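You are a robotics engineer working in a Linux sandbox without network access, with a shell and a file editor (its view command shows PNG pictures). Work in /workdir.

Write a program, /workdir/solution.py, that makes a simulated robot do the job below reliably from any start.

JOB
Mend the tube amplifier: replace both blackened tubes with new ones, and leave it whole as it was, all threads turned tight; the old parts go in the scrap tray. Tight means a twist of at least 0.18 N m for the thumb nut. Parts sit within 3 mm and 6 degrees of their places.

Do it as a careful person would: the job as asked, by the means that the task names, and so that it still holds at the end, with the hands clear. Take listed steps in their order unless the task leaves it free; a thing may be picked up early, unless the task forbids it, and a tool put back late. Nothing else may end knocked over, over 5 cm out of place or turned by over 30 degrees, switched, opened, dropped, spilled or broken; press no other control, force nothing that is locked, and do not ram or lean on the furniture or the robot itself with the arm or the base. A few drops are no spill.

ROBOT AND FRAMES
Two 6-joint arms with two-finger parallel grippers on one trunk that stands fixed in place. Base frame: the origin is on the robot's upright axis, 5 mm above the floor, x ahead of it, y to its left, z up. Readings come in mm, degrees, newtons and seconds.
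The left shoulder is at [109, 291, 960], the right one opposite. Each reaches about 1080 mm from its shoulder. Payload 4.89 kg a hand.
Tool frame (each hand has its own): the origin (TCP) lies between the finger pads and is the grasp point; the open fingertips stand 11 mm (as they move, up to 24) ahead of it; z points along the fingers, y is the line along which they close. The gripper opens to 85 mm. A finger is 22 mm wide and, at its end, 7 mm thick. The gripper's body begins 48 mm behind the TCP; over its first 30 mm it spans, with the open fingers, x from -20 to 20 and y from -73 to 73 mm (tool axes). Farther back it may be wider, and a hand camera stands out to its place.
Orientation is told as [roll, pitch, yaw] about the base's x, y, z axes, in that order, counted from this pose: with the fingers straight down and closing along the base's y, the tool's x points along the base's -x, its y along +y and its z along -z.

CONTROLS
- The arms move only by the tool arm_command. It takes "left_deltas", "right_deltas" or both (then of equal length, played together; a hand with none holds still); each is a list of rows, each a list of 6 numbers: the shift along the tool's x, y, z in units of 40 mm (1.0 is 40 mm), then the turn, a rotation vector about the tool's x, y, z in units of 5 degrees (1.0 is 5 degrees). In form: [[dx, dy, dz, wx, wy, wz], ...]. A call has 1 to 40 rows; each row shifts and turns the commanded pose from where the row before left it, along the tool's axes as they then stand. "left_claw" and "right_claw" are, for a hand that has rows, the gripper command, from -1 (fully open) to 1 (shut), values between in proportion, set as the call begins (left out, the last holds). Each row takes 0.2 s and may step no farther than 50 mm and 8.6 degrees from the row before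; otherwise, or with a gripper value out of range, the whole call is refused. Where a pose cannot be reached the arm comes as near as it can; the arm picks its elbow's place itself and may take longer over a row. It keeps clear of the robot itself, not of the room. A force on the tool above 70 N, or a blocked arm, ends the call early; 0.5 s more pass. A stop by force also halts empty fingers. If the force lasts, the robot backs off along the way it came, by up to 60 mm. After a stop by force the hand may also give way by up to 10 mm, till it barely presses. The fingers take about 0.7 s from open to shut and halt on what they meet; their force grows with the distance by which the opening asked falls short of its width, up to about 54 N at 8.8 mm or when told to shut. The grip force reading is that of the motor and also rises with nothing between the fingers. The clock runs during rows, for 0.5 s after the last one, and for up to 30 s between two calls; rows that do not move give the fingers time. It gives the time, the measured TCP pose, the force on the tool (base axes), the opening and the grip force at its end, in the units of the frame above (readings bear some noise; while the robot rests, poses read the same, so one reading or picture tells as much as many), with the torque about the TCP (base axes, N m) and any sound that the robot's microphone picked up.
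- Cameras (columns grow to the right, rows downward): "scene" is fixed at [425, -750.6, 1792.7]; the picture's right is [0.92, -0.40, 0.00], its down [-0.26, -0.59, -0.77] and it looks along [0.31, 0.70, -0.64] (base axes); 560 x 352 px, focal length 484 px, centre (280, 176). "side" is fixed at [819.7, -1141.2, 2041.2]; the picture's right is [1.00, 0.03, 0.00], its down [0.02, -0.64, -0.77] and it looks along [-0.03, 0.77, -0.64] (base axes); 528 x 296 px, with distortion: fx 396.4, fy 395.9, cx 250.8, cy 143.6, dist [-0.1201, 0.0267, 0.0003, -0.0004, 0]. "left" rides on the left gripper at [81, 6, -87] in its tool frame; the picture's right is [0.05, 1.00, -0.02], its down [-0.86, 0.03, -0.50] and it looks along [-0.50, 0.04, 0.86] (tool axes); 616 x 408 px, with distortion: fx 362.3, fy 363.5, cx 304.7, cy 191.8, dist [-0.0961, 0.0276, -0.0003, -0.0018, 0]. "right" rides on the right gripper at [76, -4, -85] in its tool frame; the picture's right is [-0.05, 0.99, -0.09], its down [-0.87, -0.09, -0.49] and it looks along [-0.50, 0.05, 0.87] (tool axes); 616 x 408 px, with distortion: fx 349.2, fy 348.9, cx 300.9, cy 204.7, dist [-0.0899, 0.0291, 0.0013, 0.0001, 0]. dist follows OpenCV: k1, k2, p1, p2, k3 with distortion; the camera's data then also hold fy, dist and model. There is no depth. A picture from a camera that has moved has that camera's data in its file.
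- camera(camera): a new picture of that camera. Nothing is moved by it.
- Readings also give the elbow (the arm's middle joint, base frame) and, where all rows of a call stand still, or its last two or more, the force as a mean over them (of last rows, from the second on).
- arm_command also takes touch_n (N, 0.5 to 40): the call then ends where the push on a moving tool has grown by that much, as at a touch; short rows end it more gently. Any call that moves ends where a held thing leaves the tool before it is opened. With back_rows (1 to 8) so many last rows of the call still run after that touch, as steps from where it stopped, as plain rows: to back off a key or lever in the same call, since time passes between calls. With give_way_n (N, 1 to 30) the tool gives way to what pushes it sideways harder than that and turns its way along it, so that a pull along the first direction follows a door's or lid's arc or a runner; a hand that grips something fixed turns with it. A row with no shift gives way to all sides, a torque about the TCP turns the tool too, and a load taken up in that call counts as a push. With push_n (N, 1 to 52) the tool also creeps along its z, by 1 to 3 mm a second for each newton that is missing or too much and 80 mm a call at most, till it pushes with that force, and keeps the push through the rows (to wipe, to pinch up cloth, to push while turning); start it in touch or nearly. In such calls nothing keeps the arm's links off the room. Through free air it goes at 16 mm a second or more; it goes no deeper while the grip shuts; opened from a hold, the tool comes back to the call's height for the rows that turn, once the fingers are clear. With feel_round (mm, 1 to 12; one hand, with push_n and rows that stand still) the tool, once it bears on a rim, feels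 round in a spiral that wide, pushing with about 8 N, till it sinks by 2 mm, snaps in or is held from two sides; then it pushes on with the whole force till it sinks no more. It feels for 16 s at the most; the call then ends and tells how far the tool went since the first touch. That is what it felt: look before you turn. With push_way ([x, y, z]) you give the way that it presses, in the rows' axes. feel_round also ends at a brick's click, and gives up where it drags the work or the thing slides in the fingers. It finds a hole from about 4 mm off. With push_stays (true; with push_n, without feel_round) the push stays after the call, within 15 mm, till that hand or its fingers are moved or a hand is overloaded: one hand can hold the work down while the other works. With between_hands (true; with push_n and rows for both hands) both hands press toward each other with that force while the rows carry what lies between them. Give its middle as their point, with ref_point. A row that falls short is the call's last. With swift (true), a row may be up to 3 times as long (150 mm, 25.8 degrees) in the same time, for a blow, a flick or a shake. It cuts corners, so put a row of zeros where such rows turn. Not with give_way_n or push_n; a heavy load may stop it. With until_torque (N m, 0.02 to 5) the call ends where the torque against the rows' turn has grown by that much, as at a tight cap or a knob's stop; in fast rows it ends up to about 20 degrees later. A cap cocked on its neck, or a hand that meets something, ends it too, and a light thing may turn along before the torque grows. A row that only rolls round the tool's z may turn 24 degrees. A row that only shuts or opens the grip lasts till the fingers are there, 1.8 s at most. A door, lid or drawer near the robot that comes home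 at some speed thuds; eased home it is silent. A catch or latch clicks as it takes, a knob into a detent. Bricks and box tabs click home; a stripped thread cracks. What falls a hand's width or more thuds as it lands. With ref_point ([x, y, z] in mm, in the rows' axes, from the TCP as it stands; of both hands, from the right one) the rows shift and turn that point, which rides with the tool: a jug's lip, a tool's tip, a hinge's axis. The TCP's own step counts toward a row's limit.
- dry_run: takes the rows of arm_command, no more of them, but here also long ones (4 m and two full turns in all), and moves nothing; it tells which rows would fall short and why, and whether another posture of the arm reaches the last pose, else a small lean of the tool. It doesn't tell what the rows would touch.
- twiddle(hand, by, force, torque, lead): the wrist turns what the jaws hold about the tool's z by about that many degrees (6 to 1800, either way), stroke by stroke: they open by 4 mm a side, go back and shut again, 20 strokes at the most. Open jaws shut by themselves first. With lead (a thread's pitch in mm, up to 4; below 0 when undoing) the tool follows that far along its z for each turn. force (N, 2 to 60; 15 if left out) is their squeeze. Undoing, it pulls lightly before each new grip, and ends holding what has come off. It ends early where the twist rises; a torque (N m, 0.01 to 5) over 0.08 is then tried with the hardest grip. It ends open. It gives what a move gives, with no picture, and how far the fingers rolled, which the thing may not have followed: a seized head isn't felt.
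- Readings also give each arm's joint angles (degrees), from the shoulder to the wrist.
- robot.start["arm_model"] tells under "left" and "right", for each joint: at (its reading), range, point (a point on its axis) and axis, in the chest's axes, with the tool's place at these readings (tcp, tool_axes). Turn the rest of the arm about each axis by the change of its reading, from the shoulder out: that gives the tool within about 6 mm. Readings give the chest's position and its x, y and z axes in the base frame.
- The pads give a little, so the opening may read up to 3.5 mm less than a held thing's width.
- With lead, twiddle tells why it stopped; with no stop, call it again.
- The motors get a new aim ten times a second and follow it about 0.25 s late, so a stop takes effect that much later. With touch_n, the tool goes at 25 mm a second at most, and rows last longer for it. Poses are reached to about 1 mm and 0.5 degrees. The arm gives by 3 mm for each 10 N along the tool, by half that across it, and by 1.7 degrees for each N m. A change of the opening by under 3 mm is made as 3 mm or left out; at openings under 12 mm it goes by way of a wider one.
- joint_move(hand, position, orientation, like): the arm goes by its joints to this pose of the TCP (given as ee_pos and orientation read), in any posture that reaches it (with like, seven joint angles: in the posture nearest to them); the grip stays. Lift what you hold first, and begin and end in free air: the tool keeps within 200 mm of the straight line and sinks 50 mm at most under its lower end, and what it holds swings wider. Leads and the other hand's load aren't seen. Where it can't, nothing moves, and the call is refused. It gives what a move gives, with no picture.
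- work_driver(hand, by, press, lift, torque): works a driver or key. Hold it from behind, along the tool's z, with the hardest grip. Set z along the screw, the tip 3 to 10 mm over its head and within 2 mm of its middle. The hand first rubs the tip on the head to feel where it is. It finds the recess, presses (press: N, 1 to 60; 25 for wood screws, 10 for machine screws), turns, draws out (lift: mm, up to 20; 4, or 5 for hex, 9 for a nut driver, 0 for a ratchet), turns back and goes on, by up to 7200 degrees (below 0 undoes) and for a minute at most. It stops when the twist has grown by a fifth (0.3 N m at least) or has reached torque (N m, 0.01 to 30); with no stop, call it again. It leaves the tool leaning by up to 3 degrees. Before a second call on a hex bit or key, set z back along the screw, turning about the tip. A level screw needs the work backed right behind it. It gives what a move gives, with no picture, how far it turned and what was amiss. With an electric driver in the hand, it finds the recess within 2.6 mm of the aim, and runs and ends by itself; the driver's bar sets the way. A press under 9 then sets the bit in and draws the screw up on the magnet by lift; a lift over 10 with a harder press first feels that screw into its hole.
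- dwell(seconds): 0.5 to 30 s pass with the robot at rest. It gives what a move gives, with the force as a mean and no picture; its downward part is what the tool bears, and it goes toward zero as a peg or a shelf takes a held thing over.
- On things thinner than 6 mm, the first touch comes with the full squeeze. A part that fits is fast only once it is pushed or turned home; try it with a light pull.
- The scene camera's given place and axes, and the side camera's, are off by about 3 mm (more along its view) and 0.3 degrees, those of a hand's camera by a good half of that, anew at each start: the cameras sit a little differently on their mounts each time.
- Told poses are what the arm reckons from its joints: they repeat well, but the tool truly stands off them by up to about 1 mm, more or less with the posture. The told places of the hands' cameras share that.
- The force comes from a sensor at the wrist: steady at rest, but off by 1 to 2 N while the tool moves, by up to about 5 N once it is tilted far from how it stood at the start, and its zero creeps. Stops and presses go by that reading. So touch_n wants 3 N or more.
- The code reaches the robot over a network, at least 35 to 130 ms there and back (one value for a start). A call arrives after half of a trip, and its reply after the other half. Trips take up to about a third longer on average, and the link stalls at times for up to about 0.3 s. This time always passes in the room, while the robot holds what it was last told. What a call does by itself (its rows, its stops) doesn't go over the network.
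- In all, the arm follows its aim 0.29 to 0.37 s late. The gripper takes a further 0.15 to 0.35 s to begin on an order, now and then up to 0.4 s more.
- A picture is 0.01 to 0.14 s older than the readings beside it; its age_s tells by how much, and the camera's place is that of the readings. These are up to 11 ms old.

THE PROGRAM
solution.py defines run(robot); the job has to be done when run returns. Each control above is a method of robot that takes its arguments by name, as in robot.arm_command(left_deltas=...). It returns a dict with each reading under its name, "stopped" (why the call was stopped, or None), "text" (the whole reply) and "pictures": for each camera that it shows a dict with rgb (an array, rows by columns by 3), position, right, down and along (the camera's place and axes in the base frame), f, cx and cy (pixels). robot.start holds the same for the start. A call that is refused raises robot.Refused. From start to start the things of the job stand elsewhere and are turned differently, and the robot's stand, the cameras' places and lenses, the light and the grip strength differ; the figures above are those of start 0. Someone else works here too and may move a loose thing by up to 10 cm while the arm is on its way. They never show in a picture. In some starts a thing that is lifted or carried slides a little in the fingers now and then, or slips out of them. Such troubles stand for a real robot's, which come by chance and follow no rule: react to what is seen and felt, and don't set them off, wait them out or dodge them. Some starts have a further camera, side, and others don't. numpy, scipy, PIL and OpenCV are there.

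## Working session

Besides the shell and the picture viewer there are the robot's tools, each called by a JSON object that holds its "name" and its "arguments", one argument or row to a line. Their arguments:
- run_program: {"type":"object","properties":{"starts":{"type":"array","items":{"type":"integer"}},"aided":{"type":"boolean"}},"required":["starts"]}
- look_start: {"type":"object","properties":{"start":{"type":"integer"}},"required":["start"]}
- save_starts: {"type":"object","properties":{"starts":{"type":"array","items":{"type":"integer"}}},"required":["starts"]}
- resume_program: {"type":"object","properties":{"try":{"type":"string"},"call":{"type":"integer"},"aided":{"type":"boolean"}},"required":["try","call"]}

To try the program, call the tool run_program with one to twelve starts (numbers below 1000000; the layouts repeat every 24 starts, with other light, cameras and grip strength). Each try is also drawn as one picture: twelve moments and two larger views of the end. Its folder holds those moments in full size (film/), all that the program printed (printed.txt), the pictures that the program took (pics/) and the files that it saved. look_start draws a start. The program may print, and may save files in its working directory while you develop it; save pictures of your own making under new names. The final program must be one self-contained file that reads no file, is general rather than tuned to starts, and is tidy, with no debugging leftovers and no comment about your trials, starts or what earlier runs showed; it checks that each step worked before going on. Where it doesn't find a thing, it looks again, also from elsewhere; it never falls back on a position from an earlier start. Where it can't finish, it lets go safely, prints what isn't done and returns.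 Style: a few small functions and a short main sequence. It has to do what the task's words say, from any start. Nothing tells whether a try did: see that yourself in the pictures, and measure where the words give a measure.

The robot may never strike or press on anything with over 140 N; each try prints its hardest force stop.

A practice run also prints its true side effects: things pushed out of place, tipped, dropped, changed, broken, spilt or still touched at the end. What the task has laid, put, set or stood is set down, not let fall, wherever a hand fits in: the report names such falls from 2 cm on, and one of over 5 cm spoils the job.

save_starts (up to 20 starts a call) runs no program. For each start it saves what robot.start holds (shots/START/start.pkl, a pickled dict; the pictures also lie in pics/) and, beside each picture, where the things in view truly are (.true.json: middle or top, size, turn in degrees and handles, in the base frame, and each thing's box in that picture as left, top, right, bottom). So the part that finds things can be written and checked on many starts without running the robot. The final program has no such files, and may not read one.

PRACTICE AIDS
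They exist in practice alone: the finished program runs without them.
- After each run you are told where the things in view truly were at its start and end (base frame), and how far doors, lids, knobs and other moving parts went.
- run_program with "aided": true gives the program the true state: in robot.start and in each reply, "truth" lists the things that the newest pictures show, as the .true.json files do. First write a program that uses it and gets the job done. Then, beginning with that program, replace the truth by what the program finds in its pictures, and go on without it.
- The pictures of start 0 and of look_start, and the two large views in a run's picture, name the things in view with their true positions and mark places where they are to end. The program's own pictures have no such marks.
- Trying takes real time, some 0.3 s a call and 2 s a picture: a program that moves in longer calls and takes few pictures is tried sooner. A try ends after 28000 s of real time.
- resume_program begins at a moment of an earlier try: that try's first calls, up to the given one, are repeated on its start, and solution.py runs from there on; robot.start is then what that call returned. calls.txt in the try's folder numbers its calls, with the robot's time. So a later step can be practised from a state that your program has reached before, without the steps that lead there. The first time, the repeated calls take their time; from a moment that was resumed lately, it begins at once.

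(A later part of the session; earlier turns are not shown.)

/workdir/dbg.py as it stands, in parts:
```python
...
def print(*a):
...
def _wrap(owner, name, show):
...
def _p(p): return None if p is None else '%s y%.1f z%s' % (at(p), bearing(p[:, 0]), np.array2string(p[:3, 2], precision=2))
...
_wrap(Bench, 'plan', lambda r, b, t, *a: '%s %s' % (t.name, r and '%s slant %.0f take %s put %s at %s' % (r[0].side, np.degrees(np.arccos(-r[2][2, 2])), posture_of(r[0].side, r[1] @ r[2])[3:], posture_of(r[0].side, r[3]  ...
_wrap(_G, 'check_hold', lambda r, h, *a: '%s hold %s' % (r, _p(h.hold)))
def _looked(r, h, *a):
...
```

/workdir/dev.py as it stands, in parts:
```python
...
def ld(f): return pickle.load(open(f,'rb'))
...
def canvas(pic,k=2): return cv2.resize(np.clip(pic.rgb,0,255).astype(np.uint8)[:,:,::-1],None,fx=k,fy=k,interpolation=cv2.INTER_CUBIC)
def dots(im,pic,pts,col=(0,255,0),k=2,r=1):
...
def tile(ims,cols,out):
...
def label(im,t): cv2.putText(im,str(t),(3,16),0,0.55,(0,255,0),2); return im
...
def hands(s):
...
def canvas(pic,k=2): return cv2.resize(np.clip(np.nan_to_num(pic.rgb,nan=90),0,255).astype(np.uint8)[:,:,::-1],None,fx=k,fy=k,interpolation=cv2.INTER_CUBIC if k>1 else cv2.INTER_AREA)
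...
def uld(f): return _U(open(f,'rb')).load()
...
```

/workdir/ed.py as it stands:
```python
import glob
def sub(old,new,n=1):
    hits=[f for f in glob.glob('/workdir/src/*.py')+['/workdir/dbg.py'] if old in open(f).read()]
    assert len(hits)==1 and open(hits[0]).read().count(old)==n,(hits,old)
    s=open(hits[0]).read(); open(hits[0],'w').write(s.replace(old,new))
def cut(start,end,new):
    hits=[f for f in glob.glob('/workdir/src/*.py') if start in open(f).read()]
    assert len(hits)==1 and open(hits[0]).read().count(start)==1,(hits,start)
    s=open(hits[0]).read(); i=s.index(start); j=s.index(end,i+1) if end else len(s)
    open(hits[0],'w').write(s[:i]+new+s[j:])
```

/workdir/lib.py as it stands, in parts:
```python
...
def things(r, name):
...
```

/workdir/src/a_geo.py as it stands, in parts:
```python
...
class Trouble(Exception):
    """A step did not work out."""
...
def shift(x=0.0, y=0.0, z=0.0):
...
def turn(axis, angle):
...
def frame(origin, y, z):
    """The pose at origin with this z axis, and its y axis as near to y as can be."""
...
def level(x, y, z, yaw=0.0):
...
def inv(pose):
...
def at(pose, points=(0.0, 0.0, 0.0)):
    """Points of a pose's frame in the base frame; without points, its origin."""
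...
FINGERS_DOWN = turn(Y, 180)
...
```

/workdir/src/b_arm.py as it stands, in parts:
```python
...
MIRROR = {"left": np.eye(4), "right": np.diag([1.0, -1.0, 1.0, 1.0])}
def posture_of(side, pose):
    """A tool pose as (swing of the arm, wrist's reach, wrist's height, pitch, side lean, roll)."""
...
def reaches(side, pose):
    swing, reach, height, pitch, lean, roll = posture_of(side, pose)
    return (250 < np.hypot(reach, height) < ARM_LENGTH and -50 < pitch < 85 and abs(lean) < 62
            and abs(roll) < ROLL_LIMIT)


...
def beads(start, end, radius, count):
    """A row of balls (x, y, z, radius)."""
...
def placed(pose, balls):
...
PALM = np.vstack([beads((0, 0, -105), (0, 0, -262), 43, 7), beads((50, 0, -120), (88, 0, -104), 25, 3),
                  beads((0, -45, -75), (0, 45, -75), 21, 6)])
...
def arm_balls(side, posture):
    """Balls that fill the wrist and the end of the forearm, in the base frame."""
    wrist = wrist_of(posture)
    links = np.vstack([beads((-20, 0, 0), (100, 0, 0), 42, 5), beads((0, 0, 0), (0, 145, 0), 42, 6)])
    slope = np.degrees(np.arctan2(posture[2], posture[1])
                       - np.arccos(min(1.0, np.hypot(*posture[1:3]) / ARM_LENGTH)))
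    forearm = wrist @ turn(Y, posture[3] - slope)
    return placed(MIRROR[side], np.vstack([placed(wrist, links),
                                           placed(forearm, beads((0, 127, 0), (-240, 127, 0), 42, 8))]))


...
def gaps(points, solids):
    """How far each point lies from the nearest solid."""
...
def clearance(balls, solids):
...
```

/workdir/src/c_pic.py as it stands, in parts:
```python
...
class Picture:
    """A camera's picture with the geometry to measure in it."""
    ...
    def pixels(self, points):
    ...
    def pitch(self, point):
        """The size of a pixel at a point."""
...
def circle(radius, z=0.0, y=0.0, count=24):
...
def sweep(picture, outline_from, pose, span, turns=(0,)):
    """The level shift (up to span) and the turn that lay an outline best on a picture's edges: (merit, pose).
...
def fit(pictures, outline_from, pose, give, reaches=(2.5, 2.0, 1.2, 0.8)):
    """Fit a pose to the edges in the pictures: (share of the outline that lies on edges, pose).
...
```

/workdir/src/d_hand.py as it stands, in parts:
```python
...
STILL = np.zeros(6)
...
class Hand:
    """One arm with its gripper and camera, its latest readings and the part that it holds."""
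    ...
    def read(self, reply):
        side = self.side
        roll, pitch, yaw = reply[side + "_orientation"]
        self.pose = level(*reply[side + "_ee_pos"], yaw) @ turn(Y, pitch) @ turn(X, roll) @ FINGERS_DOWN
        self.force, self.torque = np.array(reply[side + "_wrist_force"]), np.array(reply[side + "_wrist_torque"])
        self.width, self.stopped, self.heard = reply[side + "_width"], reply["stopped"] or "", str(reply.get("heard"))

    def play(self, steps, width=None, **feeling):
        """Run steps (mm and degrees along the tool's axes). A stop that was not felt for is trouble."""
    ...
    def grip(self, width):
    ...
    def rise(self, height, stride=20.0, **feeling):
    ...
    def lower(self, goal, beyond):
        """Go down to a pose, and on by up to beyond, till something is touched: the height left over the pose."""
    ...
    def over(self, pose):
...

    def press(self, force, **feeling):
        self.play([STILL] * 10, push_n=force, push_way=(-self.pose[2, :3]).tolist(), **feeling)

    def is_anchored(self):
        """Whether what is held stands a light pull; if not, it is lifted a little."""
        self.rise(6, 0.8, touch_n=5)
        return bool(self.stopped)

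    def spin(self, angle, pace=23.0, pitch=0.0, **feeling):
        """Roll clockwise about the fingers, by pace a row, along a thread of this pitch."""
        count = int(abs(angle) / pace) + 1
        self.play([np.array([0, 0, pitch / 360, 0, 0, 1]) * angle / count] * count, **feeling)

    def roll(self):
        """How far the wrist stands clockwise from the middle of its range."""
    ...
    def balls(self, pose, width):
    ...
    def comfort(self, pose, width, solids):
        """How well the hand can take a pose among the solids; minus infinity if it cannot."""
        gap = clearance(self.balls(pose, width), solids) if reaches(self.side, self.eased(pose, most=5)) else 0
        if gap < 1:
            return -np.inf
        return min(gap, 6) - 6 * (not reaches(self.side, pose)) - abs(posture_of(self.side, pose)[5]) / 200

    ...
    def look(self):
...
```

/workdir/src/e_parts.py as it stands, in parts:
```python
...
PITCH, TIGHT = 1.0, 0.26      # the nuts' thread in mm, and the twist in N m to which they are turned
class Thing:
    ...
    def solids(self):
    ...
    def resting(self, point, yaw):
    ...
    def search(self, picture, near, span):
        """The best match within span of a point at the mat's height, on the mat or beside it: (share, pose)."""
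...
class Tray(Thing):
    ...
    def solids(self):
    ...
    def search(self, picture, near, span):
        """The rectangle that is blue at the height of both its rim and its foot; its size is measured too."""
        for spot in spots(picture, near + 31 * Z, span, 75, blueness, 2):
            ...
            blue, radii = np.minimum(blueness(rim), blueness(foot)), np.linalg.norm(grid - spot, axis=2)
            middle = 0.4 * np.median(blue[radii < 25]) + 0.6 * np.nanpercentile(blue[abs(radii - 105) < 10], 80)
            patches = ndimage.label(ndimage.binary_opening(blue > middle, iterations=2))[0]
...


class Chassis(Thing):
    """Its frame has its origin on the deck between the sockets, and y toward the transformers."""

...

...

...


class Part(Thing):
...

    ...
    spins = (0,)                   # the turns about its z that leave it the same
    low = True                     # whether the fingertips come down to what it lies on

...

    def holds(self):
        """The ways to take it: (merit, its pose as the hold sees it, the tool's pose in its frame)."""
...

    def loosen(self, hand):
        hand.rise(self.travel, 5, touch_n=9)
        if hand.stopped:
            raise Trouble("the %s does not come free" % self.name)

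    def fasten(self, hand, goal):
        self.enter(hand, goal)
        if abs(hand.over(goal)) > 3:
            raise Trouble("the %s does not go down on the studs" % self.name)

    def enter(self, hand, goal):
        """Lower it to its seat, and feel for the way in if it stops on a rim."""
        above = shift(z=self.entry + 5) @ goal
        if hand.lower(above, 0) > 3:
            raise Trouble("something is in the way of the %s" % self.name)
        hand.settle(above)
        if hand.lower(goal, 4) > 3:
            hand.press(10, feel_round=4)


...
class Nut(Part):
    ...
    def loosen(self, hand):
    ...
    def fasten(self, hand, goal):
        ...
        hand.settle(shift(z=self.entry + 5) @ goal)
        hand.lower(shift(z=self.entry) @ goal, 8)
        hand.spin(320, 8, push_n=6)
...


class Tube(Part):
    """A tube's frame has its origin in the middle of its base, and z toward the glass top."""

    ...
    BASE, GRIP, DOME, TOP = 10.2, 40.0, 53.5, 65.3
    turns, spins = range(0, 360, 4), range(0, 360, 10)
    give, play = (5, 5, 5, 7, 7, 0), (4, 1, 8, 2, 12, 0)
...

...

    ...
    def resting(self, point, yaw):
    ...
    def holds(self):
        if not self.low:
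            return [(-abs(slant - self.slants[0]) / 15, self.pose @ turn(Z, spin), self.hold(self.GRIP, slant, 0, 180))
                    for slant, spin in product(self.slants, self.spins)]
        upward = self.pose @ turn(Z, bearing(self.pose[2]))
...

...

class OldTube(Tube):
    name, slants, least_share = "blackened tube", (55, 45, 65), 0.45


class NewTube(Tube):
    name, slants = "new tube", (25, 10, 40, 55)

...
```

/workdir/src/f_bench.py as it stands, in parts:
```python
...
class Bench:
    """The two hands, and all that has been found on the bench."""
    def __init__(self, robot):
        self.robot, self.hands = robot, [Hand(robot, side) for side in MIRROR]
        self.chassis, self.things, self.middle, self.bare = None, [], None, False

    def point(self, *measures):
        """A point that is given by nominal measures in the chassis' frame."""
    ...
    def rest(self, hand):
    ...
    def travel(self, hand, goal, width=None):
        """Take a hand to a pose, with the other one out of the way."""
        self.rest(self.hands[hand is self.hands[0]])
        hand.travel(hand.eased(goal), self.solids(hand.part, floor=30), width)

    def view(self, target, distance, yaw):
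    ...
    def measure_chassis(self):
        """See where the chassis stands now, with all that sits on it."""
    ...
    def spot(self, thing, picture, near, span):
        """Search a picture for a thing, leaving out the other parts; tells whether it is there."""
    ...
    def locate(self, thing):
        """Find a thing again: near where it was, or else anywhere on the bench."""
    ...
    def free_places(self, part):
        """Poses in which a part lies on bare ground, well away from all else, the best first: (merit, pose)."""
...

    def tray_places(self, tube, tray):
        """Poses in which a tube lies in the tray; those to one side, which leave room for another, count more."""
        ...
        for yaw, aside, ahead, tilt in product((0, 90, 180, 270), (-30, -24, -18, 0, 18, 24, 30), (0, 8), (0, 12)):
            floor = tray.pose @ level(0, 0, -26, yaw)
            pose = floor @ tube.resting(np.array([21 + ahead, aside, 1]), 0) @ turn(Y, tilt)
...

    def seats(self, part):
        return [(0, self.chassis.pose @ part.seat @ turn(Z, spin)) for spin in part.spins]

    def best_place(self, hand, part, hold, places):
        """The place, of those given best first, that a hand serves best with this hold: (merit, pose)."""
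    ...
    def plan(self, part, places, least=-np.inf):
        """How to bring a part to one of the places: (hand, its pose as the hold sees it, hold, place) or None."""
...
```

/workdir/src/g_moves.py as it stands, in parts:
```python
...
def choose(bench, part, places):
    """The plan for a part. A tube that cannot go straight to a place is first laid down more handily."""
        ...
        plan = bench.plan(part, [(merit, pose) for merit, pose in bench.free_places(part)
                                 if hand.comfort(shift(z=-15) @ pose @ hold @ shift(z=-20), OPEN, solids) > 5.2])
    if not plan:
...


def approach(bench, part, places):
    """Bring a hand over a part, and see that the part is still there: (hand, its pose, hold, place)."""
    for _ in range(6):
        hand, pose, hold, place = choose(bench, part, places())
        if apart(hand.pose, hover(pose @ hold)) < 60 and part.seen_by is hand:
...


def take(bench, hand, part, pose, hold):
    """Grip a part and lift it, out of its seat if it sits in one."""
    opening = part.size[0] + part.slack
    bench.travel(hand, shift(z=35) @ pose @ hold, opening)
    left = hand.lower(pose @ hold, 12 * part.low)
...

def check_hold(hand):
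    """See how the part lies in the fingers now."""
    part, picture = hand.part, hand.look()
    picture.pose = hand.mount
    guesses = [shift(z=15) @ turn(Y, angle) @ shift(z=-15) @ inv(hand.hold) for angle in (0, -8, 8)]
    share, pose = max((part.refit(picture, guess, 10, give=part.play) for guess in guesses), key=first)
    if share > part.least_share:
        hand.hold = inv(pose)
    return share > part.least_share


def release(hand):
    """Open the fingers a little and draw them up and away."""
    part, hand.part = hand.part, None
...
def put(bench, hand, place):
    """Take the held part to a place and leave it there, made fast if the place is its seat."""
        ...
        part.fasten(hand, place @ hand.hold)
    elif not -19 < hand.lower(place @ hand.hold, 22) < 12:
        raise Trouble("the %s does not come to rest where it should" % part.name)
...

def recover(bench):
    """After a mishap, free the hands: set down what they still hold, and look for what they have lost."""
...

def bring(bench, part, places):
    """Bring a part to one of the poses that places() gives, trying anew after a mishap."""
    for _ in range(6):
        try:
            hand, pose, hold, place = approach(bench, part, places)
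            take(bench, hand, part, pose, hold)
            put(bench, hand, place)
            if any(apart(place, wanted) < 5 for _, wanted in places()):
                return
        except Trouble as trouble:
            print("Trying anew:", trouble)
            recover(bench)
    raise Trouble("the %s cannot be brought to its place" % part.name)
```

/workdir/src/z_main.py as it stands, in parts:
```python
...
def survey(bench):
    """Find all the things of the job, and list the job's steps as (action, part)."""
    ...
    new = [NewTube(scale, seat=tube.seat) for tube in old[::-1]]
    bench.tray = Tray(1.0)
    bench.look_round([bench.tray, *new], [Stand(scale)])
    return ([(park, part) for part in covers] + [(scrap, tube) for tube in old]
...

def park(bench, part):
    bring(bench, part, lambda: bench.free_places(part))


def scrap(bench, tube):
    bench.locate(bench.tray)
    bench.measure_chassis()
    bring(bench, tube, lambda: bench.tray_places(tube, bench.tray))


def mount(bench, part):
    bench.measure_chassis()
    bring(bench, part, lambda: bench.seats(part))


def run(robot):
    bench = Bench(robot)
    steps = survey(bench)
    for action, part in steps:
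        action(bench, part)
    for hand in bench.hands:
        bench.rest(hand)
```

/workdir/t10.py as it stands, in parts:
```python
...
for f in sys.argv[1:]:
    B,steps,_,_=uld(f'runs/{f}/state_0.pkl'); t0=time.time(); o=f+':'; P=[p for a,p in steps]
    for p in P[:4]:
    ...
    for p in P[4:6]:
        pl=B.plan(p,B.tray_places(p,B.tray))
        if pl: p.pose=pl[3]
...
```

```bash
cd /workdir
grep "STEP [4-7]" runs/015_start0/log.txt; grep "measure_chassis \[" runs/015_start0/log.txt; ./lg.py 015_start0 232 260 | grep -v "settle/\|view/travel\|release\|refit chassis\|take/travel\|put/move" | cut -c1-170
```

```text
==== STEP 4 scrap blackened tube call 159 t 348.8
==== STEP 5 scrap blackened tube call 179 t 386.9
==== STEP 6 mount new tube call 205 t 437.7
==== STEP 7 mount new tube call 233 t 495.8
    measure_chassis [842.8 257.9 793.1] y16.5 z[0. 0. 1.] cpu1.7
    measure_chassis [847.1 254.  793.1] y17.4 z[0. 0. 1.] cpu1.7
    measure_chassis [846.7 254.  793.3] y17.4 z[0. 0. 1.] cpu1.6
    measure_chassis [846.6 254.  793.2] y17.3 z[0. 0. 1.] cpu1.7
 refit new tube 0.80 [839.7 279.8 815.1] y-130.6 z[-0.01 -0.01 1.]
==== STEP 7 mount new tube call 233 t 495.8
 measure_chassis [846.6 254. 793.2] y17.3  cpu1.7
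 plan new tube left slant 25 take [24.5 -2.9 -4.8] put [15. -20.2 -52.3] at [854.4 229.1 815.2] y127.3 
238 approach/travel l 13 W38.9 -> [820.6 75.4 886.5] [-0.7 -25.1 -19.4] F [1.7 0.4 2.2] w 39.2 g 0.0
 refit new tube 0.84 [839. 66.7 762.7] y-4.0 z[-0.01 0. 1.]
 plan new tube left slant 25 take [25.8 0.8 1.4] put [15. -20.2 -52.3] at [854.4 229.1 815.2] y127.3 
241 take/lower l 11 {touch_n: 4} -> [833.1 68. 814.6] [0.3 -25.5 -14.2] F [0.8 -0.5 2.6] w 39.2 g 0.0
245 take/grip l 1 W21.9 -> [832.7 67.6 814.5] [0.3 -25.6 -14.1] F [1.1 0.2 2.] w 28.4 g 31.1
246 rise/move l 5 -> [832.5 67.8 855.] [0.3 -25.6 -14.2] F [1.5 -0.7 1.] w 28.4 g 31.0
247 put/travel l 15 -> [850.4 233.2 901.3] [0.3 -24.9 -52.7] F [1.8 -0.3 1.5] w 28.4 g 31.5
 refit new tube 0.78 [16.6 0.1 46.5] y0.0 z[-0.46 -0.01 -0.89]
 refit new tube 0.73 [16.3 -0. 48.3] y0.0 z[-0.39 0. -0.92]
 refit new tube 0.78 [16.7 0.1 46.7] y0.0 z[-0.47 -0.01 -0.88]
 check_hold True hold [7.1 -0.3 49.1] y0.3 z[-0.47 0.01 -0.88]
250 enter/lower l 8 {touch_n: 4} -> [850. 234.8 880.6] [-0.4 -28. -52.5] F [1.9 -0.3 2.6] w 28.4 g 31.2
252 enter/lower l 11 {touch_n: 4} -> [850.5 235.3 867.4] [-1.1 -27.8 -52.1] F [2.3 -0.3 3.] w 28.4 g 31.8 STOP8 
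253 enter/press l 10 {push_n: 10, feel_round: 4} -> [849.6 233.1 866.9] [0.5 -28.9 -53.7] F [15.9 0.5 7.5] w 28.4 g 31.3
 TEXT left joints allow a turn about the tools z of: [120.0, -220.0] | the left tool went since the first touch: [-0.9, -2.0, -0.3]
254 fasten/press l 10 {push_n: 35} -> [850.5 233.9 865.5] [0.4 -29.2 -53.6] F [16.6 0.6 34.3] w 28.4 g 31.1 snap
255 rise/move l 9 {touch_n: 5} -> [850.5 233.9 865.5] [0.4 -29.2 -53.6] F [14.3 2.2 24.] w 28.4 g 31.8
## Trying anew: the tube does not go into its socket
256 rise/move l 5 -> [845.1 234. 873.5] [-1.3 -27.2 -52.8] F [1.5 4.1 -22.4] w 28.4 g 31.5
257 put/travel l 25 -> [855.8 -168.6 821.9] [1.2 62.3 -160.9] F [2.3 0.2 5.] w 28.8 g 32.0 pop
 refit new tube 0.76 [13.7 -0.6 48.3] y0.0 z[-0.34 0.02 -0.94]
 refit new tube 0.88 [14.3 -0.5 46.5] y0.0 z[-0.27 0.02 -0.96]
 refit new tube 0.64 [13.9 -0.5 47.4] y0.1 z[-0.42 0. -0.91]
 check_hold True hold [-1.1 0.4 48.6] y-0.3 z[-0.27 -0.02 -0.96]
260 put/lower l 29 {touch_n: 4} -> [851.7 -163.7 800.5] [0.3 70.3 -163.3] F [2.1 0.2 6.1] w 28.8 g 31.7
## FAILED ine 1259, in run
 action(bench, part)
 ~~~~~~^^^^^^^^^^^^^
 File "solution.py", line 1178, in mount
 bring(bench, part, lambda: bench.seats(part))
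 ~~~~~^^^^^^^^^^^^^^^^^^^^^^^^^^^^^^^^^^^^^^^^
 File "solution.py", line 1146, in bring
 recover(bench)
 ~~~~~~~^^^^^^^
 File "solution.py", line 1127, in recover
 put(bench, hand, bench.best_place(hand, part, hand.hold, bench.free_places(part))[1])
 ~~~^^^^^^^^^^^^^^^^^^^^^^^^^^^^^^^^^^^^^^^^^^^^^^^^^^^^^^^^^^^^^^^^^^^^^^^^^^^^^^^^^^
 File "solution.py", line 1112, in put
 raise Trouble("the %s does not come to rest where it should" % part.name)
<run_path>.Trouble: the new tube does not come to rest where it should
```

```bash
cd /workdir && python - <<'E'
from ed import *
# arm margin
sub('''    """Balls that fill the wrist and the end of the forearm, in the base frame."""''','''    """Balls round the wrist and the end of the forearm, with a wide margin, in the base frame."""''')
sub('beads((-20, 0, 0), (100, 0, 0), 42, 5), beads((0, 0, 0), (0, 145, 0), 42, 6)','beads((0, 0, 0), (100, 0, 0), 75, 3), beads((0, 0, 0), (0, 135, 0), 95, 4)')
sub('beads((0, 127, 0), (-240, 127, 0), 42, 8)','beads((0, 127, 0), (-240, 127, 0), 70, 6)')
# tray
cut('            middle = 0.4 * np.median','class Chassis','''            inner, outer = (np.percentile(np.nan_to_num(blue[zone]), 80) for zone in (radii < 50, abs(radii - 110) < 10))
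            patches = ndimage.label(ndimage.binary_opening(blue > 0.35 * inner + 0.65 * outer))[0]
            patch = np.isin(patches, patches[radii < 50]) & (patches > 0)
            if patch.sum() > 4000 and np.isfinite(blue[ndimage.binary_dilation(patch, iterations=3)]).all():
                hull = cv2.convexHull(grid[patch][:, :2].astype(np.float32))
                centre, sides, yaw = cv2.minAreaRect(hull)
                if 90 < min(sides) and max(sides) < 160 and cv2.contourArea(hull) > 0.88 * np.prod(sides):
                    self.size[:2] = sides
                    return 1.0, level(*centre, spot[2], yaw)
        return 0.0, None

    def contains(self, part):
        return np.all(np.abs(at(inv(self.pose) @ part.pose, part.balls[:, :3])) < self.size * [0.5, 0.5, 1])


''')
# hand
cut('    def press(self','    def is_anchored','''    def press(self, force, **feeling):
        self.play([STILL] * 10, push_n=force, push_way=(-self.pose[2, :3]).tolist(), **feeling)

    def relax(self, idle):
        """Back off till the upward force reads as it does when idle."""
        for _ in range(6):
            if self.force[2] > idle + 3:
                self.rise((self.force[2] - idle) * 0.3, 4)

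''')
sub('''self.width, self.stopped, self.heard = reply[side + "_width"], reply["stopped"] or "", str(reply.get("heard"))''','''self.width, self.stopped = reply[side + "_width"], reply["stopped"] or ""''')
sub('''        self.force, self.torque = np.array(reply[side + "_wrist_force"]), np.array(reply[side + "_wrist_torque"])
''','''        self.force = np.array(reply[side + "_wrist_force"])
''')
sub('count = int(abs(angle) / pace) + 1','count = int(np.ceil(abs(angle) / pace))')
sub('''        if hand.lower(goal, 4) > 3:
            hand.press(10, feel_round=4)
''','''        idle = hand.force[2]
        if hand.lower(goal, 4) > self.entry / 2:
            hand.press(10, feel_round=4)
        if hand.over(goal) < self.entry / 2 and force:
            hand.press(force)
        hand.relax(idle)
''')
sub('def enter(self, hand, goal):','def enter(self, hand, goal, force=0):')
sub('''and feel for the way in if it stops on a rim."""''','''feel for the way in if it stops on a rim, and press it home with a force."""''')
cut('''    def loosen(self, hand):
        hand.rise(self.travel, 45)''','class OldTube','''    def loosen(self, hand):
        """A brisk pull frees the tube before the chassis can follow it."""
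        idle = hand.force[2]
        hand.grip(0)
        hand.rise(70, 80, swift=True)
        if hand.force[2] < idle - 8:
            hand.rise(-70, 5)
            raise Trouble("the tube does not leave its socket")

    def fasten(self, hand, goal):
        for force in (35, 50):
            self.enter(hand, goal, force)
            if hand.is_anchored():
                return
        raise Trouble("the tube does not go into its socket")


''')
sub('turns, spins = range(0, 360, 4), range(0, 360, 10)','turns, spins = range(0, 360, 4), [way + angle for angle in range(-55, 56, 10) for way in (180, 0)]')
sub('''            return [(-abs(slant - self.slants[0]) / 15, self.pose @ turn(Z, spin), self.hold(self.GRIP, slant, 0, 180))
                    for slant, spin in product(self.slants, self.spins)]''','''            return [(-abs(slant - 50) / 15, self.pose @ turn(Z, spin), self.hold(self.GRIP, slant, 0, 180))
                    for slant, spin in product((50, 40, 60, 25), self.spins)]''')
sub('name, slants, least_share = "blackened tube", (55, 45, 65), 0.45','name, least_share = "blackened tube", 0.45')
sub('name, slants = "new tube", (25, 10, 40, 55)','name = "new tube"')
cut('''        hand.lower(shift(z=self.entry) @ goal, 8)''','class Tube','''        idle = hand.force[2]
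        hand.lower(shift(z=self.entry) @ goal, 8)
        hand.spin(320, 8, push_n=6)
        hand.relax(idle)
        if not hand.is_anchored():
            raise Trouble("the thumb nut does not take the thread")
        for stroke in range(11):
            hand.grip(self.size[0] + 9)
            hand.spin(-160 - hand.roll())
            hand.grip(self.size[0] - 3)
            hand.spin(320, 23 if stroke < 6 else 8, PITCH, until_torque=0.1)
            if hand.stopped:
                break
        hand.grip(self.size[0] + 9)
        hand.read(hand.robot.twiddle(hand=hand.side, by=720, force=30, torque=TIGHT, lead=PITCH))
        if "torque" not in hand.stopped or hand.over(goal) > 4:
            raise Trouble("the thumb nut does not come tight on the cage")


''')
# bench
sub('def tray_places(self, tube, tray):','def tray_places(self, tube):')
sub('floor = tray.pose @ level','floor = self.tray.pose @ level')
sub('''        self.robot, self.hands = robot, [Hand(robot, side) for side in MIRROR]
''','''        self.robot, self.hands, self.tray = robot, [Hand(robot, side) for side in MIRROR], Tray(1.0)
        self.hand = self.hands[0]      # the one that is at work
''')
sub('''        self.rest(self.hands[hand is self.hands[0]])
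''','''        self.rest(self.hands[hand is self.hands[0]])
        self.hand = hand
''')
sub('hand, pose, hold, place = choose(bench, part, places())','hand, pose, hold, place = choose(bench, part, places(part))')
cut('def check_hold','def release','''def check_hold(hand):
    """See how the part lies in the fingers now; it can have slid and turned between them."""
    part, picture = hand.part, hand.look()
    picture.pose, before = hand.mount, inv(hand.hold)
    slide = at(sweep(picture, part.outline, before, 14)[1])[0] - at(before)[0]
    guesses = [shift(x, 0, 15) @ turn(Y, angle) @ shift(z=-15) @ before for x, angle in product((0, slide), (0, -8, 8))]
    share, pose = max((fit([picture], part.outline, guess, part.play) for guess in guesses), key=first)
    if share > 0.75 * part.least_share:
        hand.hold = inv(pose)
    return share > 0.75 * part.least_share


''')
cut('def recover',None,'''def bring(bench, part, places):
    """Bring a part to one of the poses that places(part) gives."""
    hand, pose, hold, place = approach(bench, part, places)
    take(bench, hand, part, pose, hold)
    put(bench, hand, place)


def recover(bench):
    """After a mishap, free the hand: set down what it still holds, or look for what it has lost."""
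    hand, part = bench.hand, bench.hand.part
    if not part:
        hand.grip(hand.width + 8)
        return hand.rise(45, 15)
    held = abs(hand.width - part.size[0]) < 4
    part.fitted = hand.is_anchored() if held else part.fitted
    if held and not part.fitted:
        hand.rise(part.travel, 5, touch_n=9)
        put(bench, hand, bench.best_place(hand, part, hand.hold, bench.free_places(part))[1])
    else:
        release(hand)
        bench.locate(part)
''')
sub('''    opening = part.size[0] + part.slack
''','''    opening, part.seen_by = part.size[0] + part.slack, None
''')
sub('''    bench.tray = Tray(1.0)
''','')
cut('def park(bench',None,'''def park(bench, part):
    bring(bench, part, bench.free_places)
    return True


def scrap(bench, tube):
    bench.measure_chassis()
    bring(bench, tube, bench.tray_places)
    bench.locate(bench.tray)
    return bench.tray.contains(tube)


def mount(bench, part):
    bench.measure_chassis()
    bring(bench, part, bench.seats)
    return part.fitted


def work(bench, action, part):
    """Do a step till it has worked, putting things right after a mishap."""
    mishap = False
    for _ in range(8):
        try:
            if mishap:
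                recover(bench)
                mishap = False
            if action(bench, part):
                return
        except Trouble as trouble:
            print("Trying anew, as", trouble)
            mishap = True
    raise Trouble("the %s cannot be brought to its place" % part.name)


def run(robot):
    bench = Bench(robot)
    steps = survey(bench)
    for action, part in steps:
        work(bench, action, part)
    for hand in bench.hands:
        bench.rest(hand)
''')
sub('''            action(bench, part)
        _save''','''            work(bench, action, part)
        _save''')
sub('''lambda r, h, *a: '%s hold %s' % (r, _p(h.hold)))''','''lambda r, h, *a: '%s %.2f part in tool %s' % (r, max(_ST['fits'][-6:]), _p(inv(h.hold))))
_ST['fits'] = []
_wrap(_G, 'fit', lambda r, *a: _ST['fits'].append(r[0]))
_wrap(_G, 'take', lambda r, b, h, *a: 'part in tool %s' % _p(inv(h.hold)))''')
E
sed -i 's/B.tray_places(p,B.tray)/B.tray_places(p)/; s/t0=time.time(); o=f+/B.bare=ndimage.binary_closing(B.bare,iterations=3); t0=time.time(); o=f+/' t10.py; python t10.py $(cd runs; ls -d 013_* 015_*)
```

```text
013_start10: t[-70. 281.] t[-10. 281.] FAIL r[-141.  251.] 1
   old l a50 r0 [ 45. -24. -22.] -> [ -7.  27. -76.] az-90   old l a50 r0 [47. 21. 19.] -> [ -4. -28.  81.] az90
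   new [ 791. -154.  763.] 147 | l a35 r10 [ 54.   4. 171.] -> [32. 14. 22.] az-145 2
   new [942.  48. 766.] 72 | l a75 r10 [  7. -15.  80.] -> [ 74. -21.  -6.] az175 2
013_start11: t[-67. 288.] t[-29. 422.] c[  0. 576.] r[ -0. 259.] 1
   old l a60 r0 [60. -4. -2.] -> [  28.   11. -160.] az174   old l a50 r0 [35. 38. 41.] -> [  27.    9. -163.] az174
   new [ 842. -242.  755.] 96 | l a65 r10 [ 21. -14. 123.] -> [50. 49. 32.] az-145 2
   new [839. -94. 772.] -114 | l a50 r-2 [50.  1. -1.] -> [50. -3. -3.] az165 2
013_start13: t[-86. 307.] t[-10. 288.] c[ 38. 479.] r[ 58. 259.] 1
   old l a60 r0 [ 57. -25. -15.] -> [-28. -12.  21.] az11   old l a50 r0 [42. 30. 30.] -> [-25. -13.  25.] az11
   new [716. 715. 753.] -12 | l a55 r-10 [-31.  29. -24.] -> [46. 34. 28.] az-145 2
   new [578. 614. 752.] 78 | l a135 r20 [  43.   24. -129.] -> [-42. -19.  20.] az0[799. 431.] | l a55 r-10 [  33.   15. -141.] -> [ 54. -10.  -7.] az175 3
013_start14: t[-71. 305.] t[-71. 447.] c[-81. 224.] r[ 41. 295.] 1
   old l a60 r0 [ 51. -37. -26.] -> [-30.   2.  -3.] az1   old l a50 r0 [49. 14. 12.] -> [-28.   3.  -6.] az1
   new [847.  68. 766.] 1 | l a120 r-30 [  18.   36. -169.] -> [-25. -17.  32.] az30[715. -32.] | l a65 r0 [  18.   18. -136.] -> [64. 18.  9.] az-145 3
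   new [1082.  343.  764.] -93 FAIL 4
013_start15: t[-72. 267.] t[-175.  391.] FAIL r[-144.  216.] 1
   old l a60 r0 [ 43. -47. -38.] -> [-19. -24.  49.] az68   old None
   new [908.  46. 764.] 28 | l a120 r-0 [  20.   20. -136.] -> [-28.  12. -21.] az-30[678. -64.] | l a65 r0 [ 21. -13. 150.] -> [65.  4.  2.] az-145 3
   new [991. 280. 763.] -115 | l a35 r10 [   3.   57. -106.] -> [ 23. -27. -46.] az165 3
013_start19: t[-10. 295.] t[-10. 452.] c[196. 432.] r[ 79. 226.] 1
   old l a60 r0 [59. 10.  6.] -> [-22.  20. -40.] az-92   old l a60 r0 [28. 55. 57.] -> [-22.  21. -43.] az-92
   new [864.  -9. 751.] 173 | l a55 r-10 [  36.   -1. -164.] -> [25. 51. 59.] az-145 2
   new [901. 253. 752.] 15 | l a89 r0 [-3. -1. 16.] -> [   1.    1. -137.] az180[945.  71.] | l a55 r-10 [  31.   19. -135.] -> [52. 21. 15.] az175 3
013_start2: t[-87. 385.] t[-29. 270.] c[-96. 481.] r[-96. 202.] 1
   old r a60 r0 [24. 57. 62.] -> [-25. -17.  33.] az-13   old r a60 r0 [59. 15.  9.] -> [-24. -19.  36.] az-13
   new [ 919. -163.  758.] 82 | r a135 r-20 [-15. -47.  97.] -> [-45.   6.  -6.] az30[ 705. -332.] | l a55 r-10 [  29.   23. -127.] -> [51. 25. 19.] az-145 3
   new [1061.  -67.  757.] -91 | r a55 r-30 [ 32. -34.  93.] -> [ 34.  -9. 167.] az-150[ 705. -332.] | l a65 r-10 [  23.   14. -127.] -> [ 64. -16.  -8.] az175 4
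013_start4: t[-10. 290.] t[ 10. 435.] c[186. 393.] r[ 83. 238.] 1
   old l a60 r0 [59. 11.  6.] -> [  17.   25. -126.] az-171   old l a50 r0 [24. 45. 59.] -> [  17.   23. -128.] az-171
   new [ 932. -127.  756.] -100 | r a55 r0 [  6. -33. 100.] -> [ 52. -20. -15.] az-145 2
   new [951. -31. 755.] -108 | r a45 r30 [-11. -50. 116.] -> [  43.   15. -165.] az150[ 830. -290.] | l a65 r-10 [  27.    0. -157.] -> [63. 24. 12.] az175 3
015_start0: t[-50. 301.] t[-10. 422.] c[ 40. 582.] r[-20. 251.] 1
   old l a50 r0 [50.  5.  4.] -> [-27.  -7.  14.] az-13   old l a50 r0 [27. 44. 54.] -> [  25.   12. -156.] az167
   new [957. -27. 753.] 178 | l a55 r-10 [  36.    2. -160.] -> [30. 48. 52.] az-145 2
   new [838.  68. 763.] 44 | l a50 r1 [50. -0.  1.] -> [50.  5.  4.] az165 2
015_start6: t[-70. 398.] t[-149.  398.] c[ 60. 517.] r[-20. 249.] 1
   old l a60 r0 [ 58. -19. -12.] -> [-28.  12. -21.] az-49   old l a50 r0 [41. 31. 31.] -> [-25.  12. -24.] az-49
   new [851. 297. 759.] -8 | l a75 r-10 [-19.  11.  -2.] -> [68. 45. 16.] az-145 2
   new [828.  97. 759.] 84 | l a65 r-10 [-11. -22.  88.] -> [65. -7. -3.] az175 2
```

```bash
cd /workdir && python - <<'E'
from ed import *
sub('beads((0, 0, 0), (100, 0, 0), 75, 3), beads((0, 0, 0), (0, 135, 0), 95, 4)','beads((0, 0, 0), (100, 0, 0), 55, 4), beads((0, 0, 0), (0, 135, 0), 64, 5)')
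sub('beads((0, 127, 0), (-240, 127, 0), 70, 6)','beads((0, 127, 0), (-240, 127, 0), 55, 7)')
sub('with a wide margin','with a margin')
sub('-50 < pitch < 85','-50 < pitch < 66')
sub('return min(gap, 6) - 6 * (not','return 6 - 5 / gap - 6 * (not')
sub('OPEN, solids) > 5.2])','OPEN, solids) > 4.8])')
from dev import *
P=level(688.2,441.3,875,34.8)@turn(Y,-83.8)@turn(X,5.8)@FINGERS_DOWN; q=posture_of('left',P); print(q); b=arm_balls('left',q); print(b[[0,3,8,9,15]])
B,steps,_,_=uld('runs/013_start15/state_0.pkl'); P=[p for a,p in steps]
for p in P[:4]: B.things.remove(p)
print(B.tray.size,at(B.tray.pose))
p=P[4]; pl=B.plan(p,B.tray_places(p)); p.pose=pl[3]; print(inv(B.tray.pose)@p.pose)
p=P[5]; F=B.tray_places(p)
for m,pose in F[:12]:
    print(round(m,1),at(inv(B.tray.pose)@pose),[(reaches('left',pose@p.hold(40,a,0,180)),round(clearance(B.hands[0].balls(pose@p.hold(40,a,0,180),p.size[0]+7),B.solids(p)),1)) for a in (40,50,60)])
E
```

```text
[  -0.19  431.78 -157.97   81.87   40.54    4.68]
[[ 491.32  284.53  802.03   55.  ]
 [ 505.46  284.49  901.02   55.  ]
 [ 491.78  419.53  802.03   64.  ]
 [ 491.75  411.53  802.03   55.  ]
 [ 432.69  411.73 1034.65   55.  ]]
[120.87 103.32  32.  ] [764.61  37.81 784.59]
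[[ -0.    -0.     1.   -21.  ]
 [  0.    -1.    -0.     0.  ]
 [  1.     0.     0.    -9.58]
 [  0.     0.     0.     1.  ]]
```

```bash
cd /workdir && python - <<'E'
from ed import *
cut('    def tray_places','    def seats','''    def tray_places(self, tube):
        """Poses in which a tube lies along a side of the tray, best far from the other one: (merit, pose)."""
        other = next(thing for thing in self.things if isinstance(thing, OldTube) and thing is not tube)
        places = []
        for quarter, side, margin, tilt in product(range(4), (-1, 1), (35, 38), (0, 12)):
            aside = side * (self.tray.size[1 - quarter % 2] / 2 - margin)
            pose = self.tray.pose @ level(0, 0, -27, 90 * quarter) @ tube.resting(np.array([21, aside, 1]), 0) @ turn(Y, tilt)
            if clearance(placed(pose, tube.balls), self.tray.solids()) > 4:
                gap = np.linalg.norm(at(pose, tube.balls[:, None, :3]) - at(other.pose, other.balls[:, :3]), axis=2).min()
                places.append((min(gap, 45) / 6 - tilt / 6, pose))
        return sorted(places, key=first, reverse=True)

''')
sub('''    name, least_share = "blackened tube", 0.45
''','''    name, least_share, perch = "blackened tube", 0.45, 30

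    def solids(self):
        return super().solids() if self.fitted else []
''')
sub('22) < 12:','22) < part.perch:')
sub('''    low = True     ''','''    perch = 12.0                   # how far over the expected height it may be let go
    low = True     ''')
E
python t10.py $(cd runs; ls -d 013_* 015_*) | cut -c1-200 | grep -B1 -A0 "None\|FAIL"; python - <<'E'
from dev import *
for n in (179,181,183):
    p,st=look('015_start6',n); T=Tray(1.); sh,pose=T.search(p,np.array([675,207,749.]),140); print(sh,pose is not None and (at(pose),T.size))
E
python t13.py | cut -c1-130 | grep -c "1.0 (" ; ./build.py dbg
```

```text
013_start10: t[-70. 281.] t[-10. 281.] FAIL r[-141.  251.] 1
--
   new [847.  68. 766.] 1 | l a120 r-30 [  18.   36. -169.] -> [-30.  -4.   7.] az-0[715. -32.] | l a65 r0 [  25.    5. -169.] -> [64. 18.  9.] az-145 3
   new [1082.  343.  764.] -93 FAIL 4
013_start15: t[-72. 267.] t[-175.  391.] FAIL r[-144.  216.] 2
1.0 (array([674.77, 207.76, 780.  ]), array([120.27, 105.15,  32.  ]))
1.0 (array([674.17, 207.69, 780.  ]), array([119.94, 103.61,  32.  ]))
1.0 (array([674.87, 207.69, 780.  ]), array([120.59, 105.05,  32.  ]))
20
1315 lines 62789
```

```bash
cd /workdir && cat > t11.py <<'E'
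from dev import *
B,steps,_,_=uld('runs/013_start14/state_0.pkl'); P=[p for a,p in steps]
for p in P[:7]: B.things.remove(p)
p=P[7]; h=B.hands[0]; S=B.solids(p); print(p.pose, B.point(0,0,0))
for dx in (0,24):
  p.pose=shift(dx)@p.pose
  for m,pose,hold in p.holds():
    g=pose@hold
    if reaches('left',g):
        b=h.balls(g,39); d=gaps(b[:,:3],S)-b[:,3]; n=len(PALM)
        print(dx,round(m,1),round(np.degrees(np.arccos(-hold[2,2]))),round(np.degrees(np.arcsin(pose[2,1]))),posture_of('left',g).round(),'palm %.0f fingers %.0f arm %.0f'%(d[:n].min(),d[n:-16].min(),d[-16:].min()))
E
python t11.py
```

```text
[[   0.     -1.     -0.04 1081.89]
 [   0.02    0.04   -1.    343.34]
 [   1.     -0.      0.02  764.26]
 [   0.      0.      0.      1.  ]] [828.14 337.2  806.16]
0 -8.4 75 -30 [ -3. 809. -21.  30.  14. -89.] palm 75 fingers 22 arm -34
0 -9.4 89 -30 [  1. 798. -16.  30.  -2. -93.] palm 75 fingers 22 arm -38
0 -9.4 91 -30 [  2. 798. -16.  30.  -4.  87.] palm 75 fingers 22 arm -36
0 -8.4 105 -30 [  6. 797. -20.  28. -20.  83.] palm 73 fingers 22 arm -39
0 -7.4 120 -30 [ 10. 808. -34.  23. -36.  77.] palm 58 fingers 22 arm -19
0 -9.9 75 -30 [ -2. 807. -21.  30.  14. -90.] palm 75 fingers 22 arm -38
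0 -10.9 89 -30 [  2. 797. -16.  30.  -2. -94.] palm 75 fingers 22 arm -38
0 -10.9 91 -30 [  3. 797. -16.  30.  -5.  86.] palm 75 fingers 22 arm -40
0 -9.9 105 -30 [  7. 797. -19.  27. -20.  82.] palm 67 fingers 22 arm -35
0 -8.9 120 -30 [ 11. 809. -33.  22. -37.  76.] palm 55 fingers 22 arm -8
```

```bash
cd /workdir && python - <<'E'
from dev import *
st=ld('shots/6/start.pkl'); ims=[]
for c in st['pictures']:
    if c in('scene','side','left'):
        p=Picture(st['pictures'][c]); im=canvas(p,1)
        dots(im,p,[[491,y,z] for y in (285,350,420) for z in (740,)],k=1,r=2); dots(im,p,[[491,420,802]],(0,0,255),k=1,r=2)
        H=hands(6)
        for h in H.values():
            for b in arm_balls(h.side,posture_of(h.side,h.pose)):
                if c!='left': cv2.circle(im,p.pixels(b[:3]).astype(int).tolist(),int(42/p.pitch(b[:3])),(255,255,0),1)
        ims.append(im)
tile(ims,3,'v/a.png')
E
grep -n "forearm" runs/015_start6/log.txt | cut -c150-520 | head -3
```

```text
g 36.9 stopped in row 5 (left hand): the arm was blocked (forearm on something outside); the commanded pose is now the measured one 
35, 0.04] w 28.5 g 37.0 stopped in row 10 (left hand): the arm was blocked (forearm on something outside); the commanded pose is now the measured one 
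 forearm leant on something, up to 80 N | hardest press of base, trunk or arm so far: 78 N | stops so far: 2 | stopped in row 10 (left hand): the arm was blocked (forearm on something outside); the commanded pose is now the measured one
```

View /workdir/v/a.png

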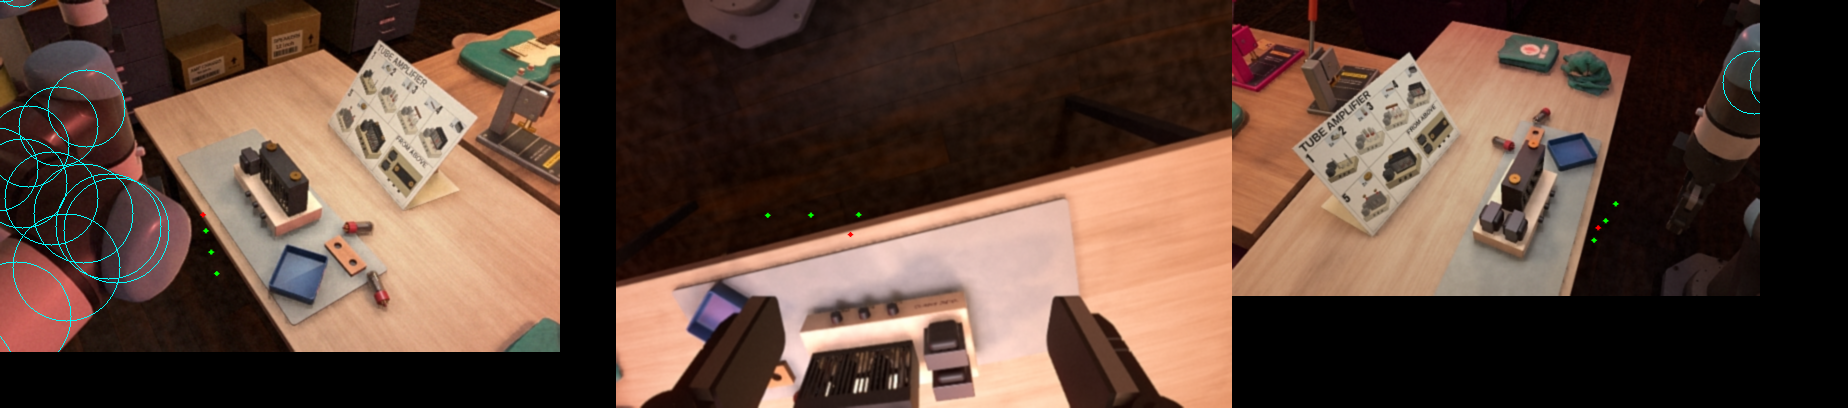

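```bash
cd /workdir && python - <<'E'
from ed import *
sub('(0, 135, 0), 64, 5)','(0, 150, 0), 64, 5)')
E
./build.py dbg
```

```text
1315 lines 62789
```

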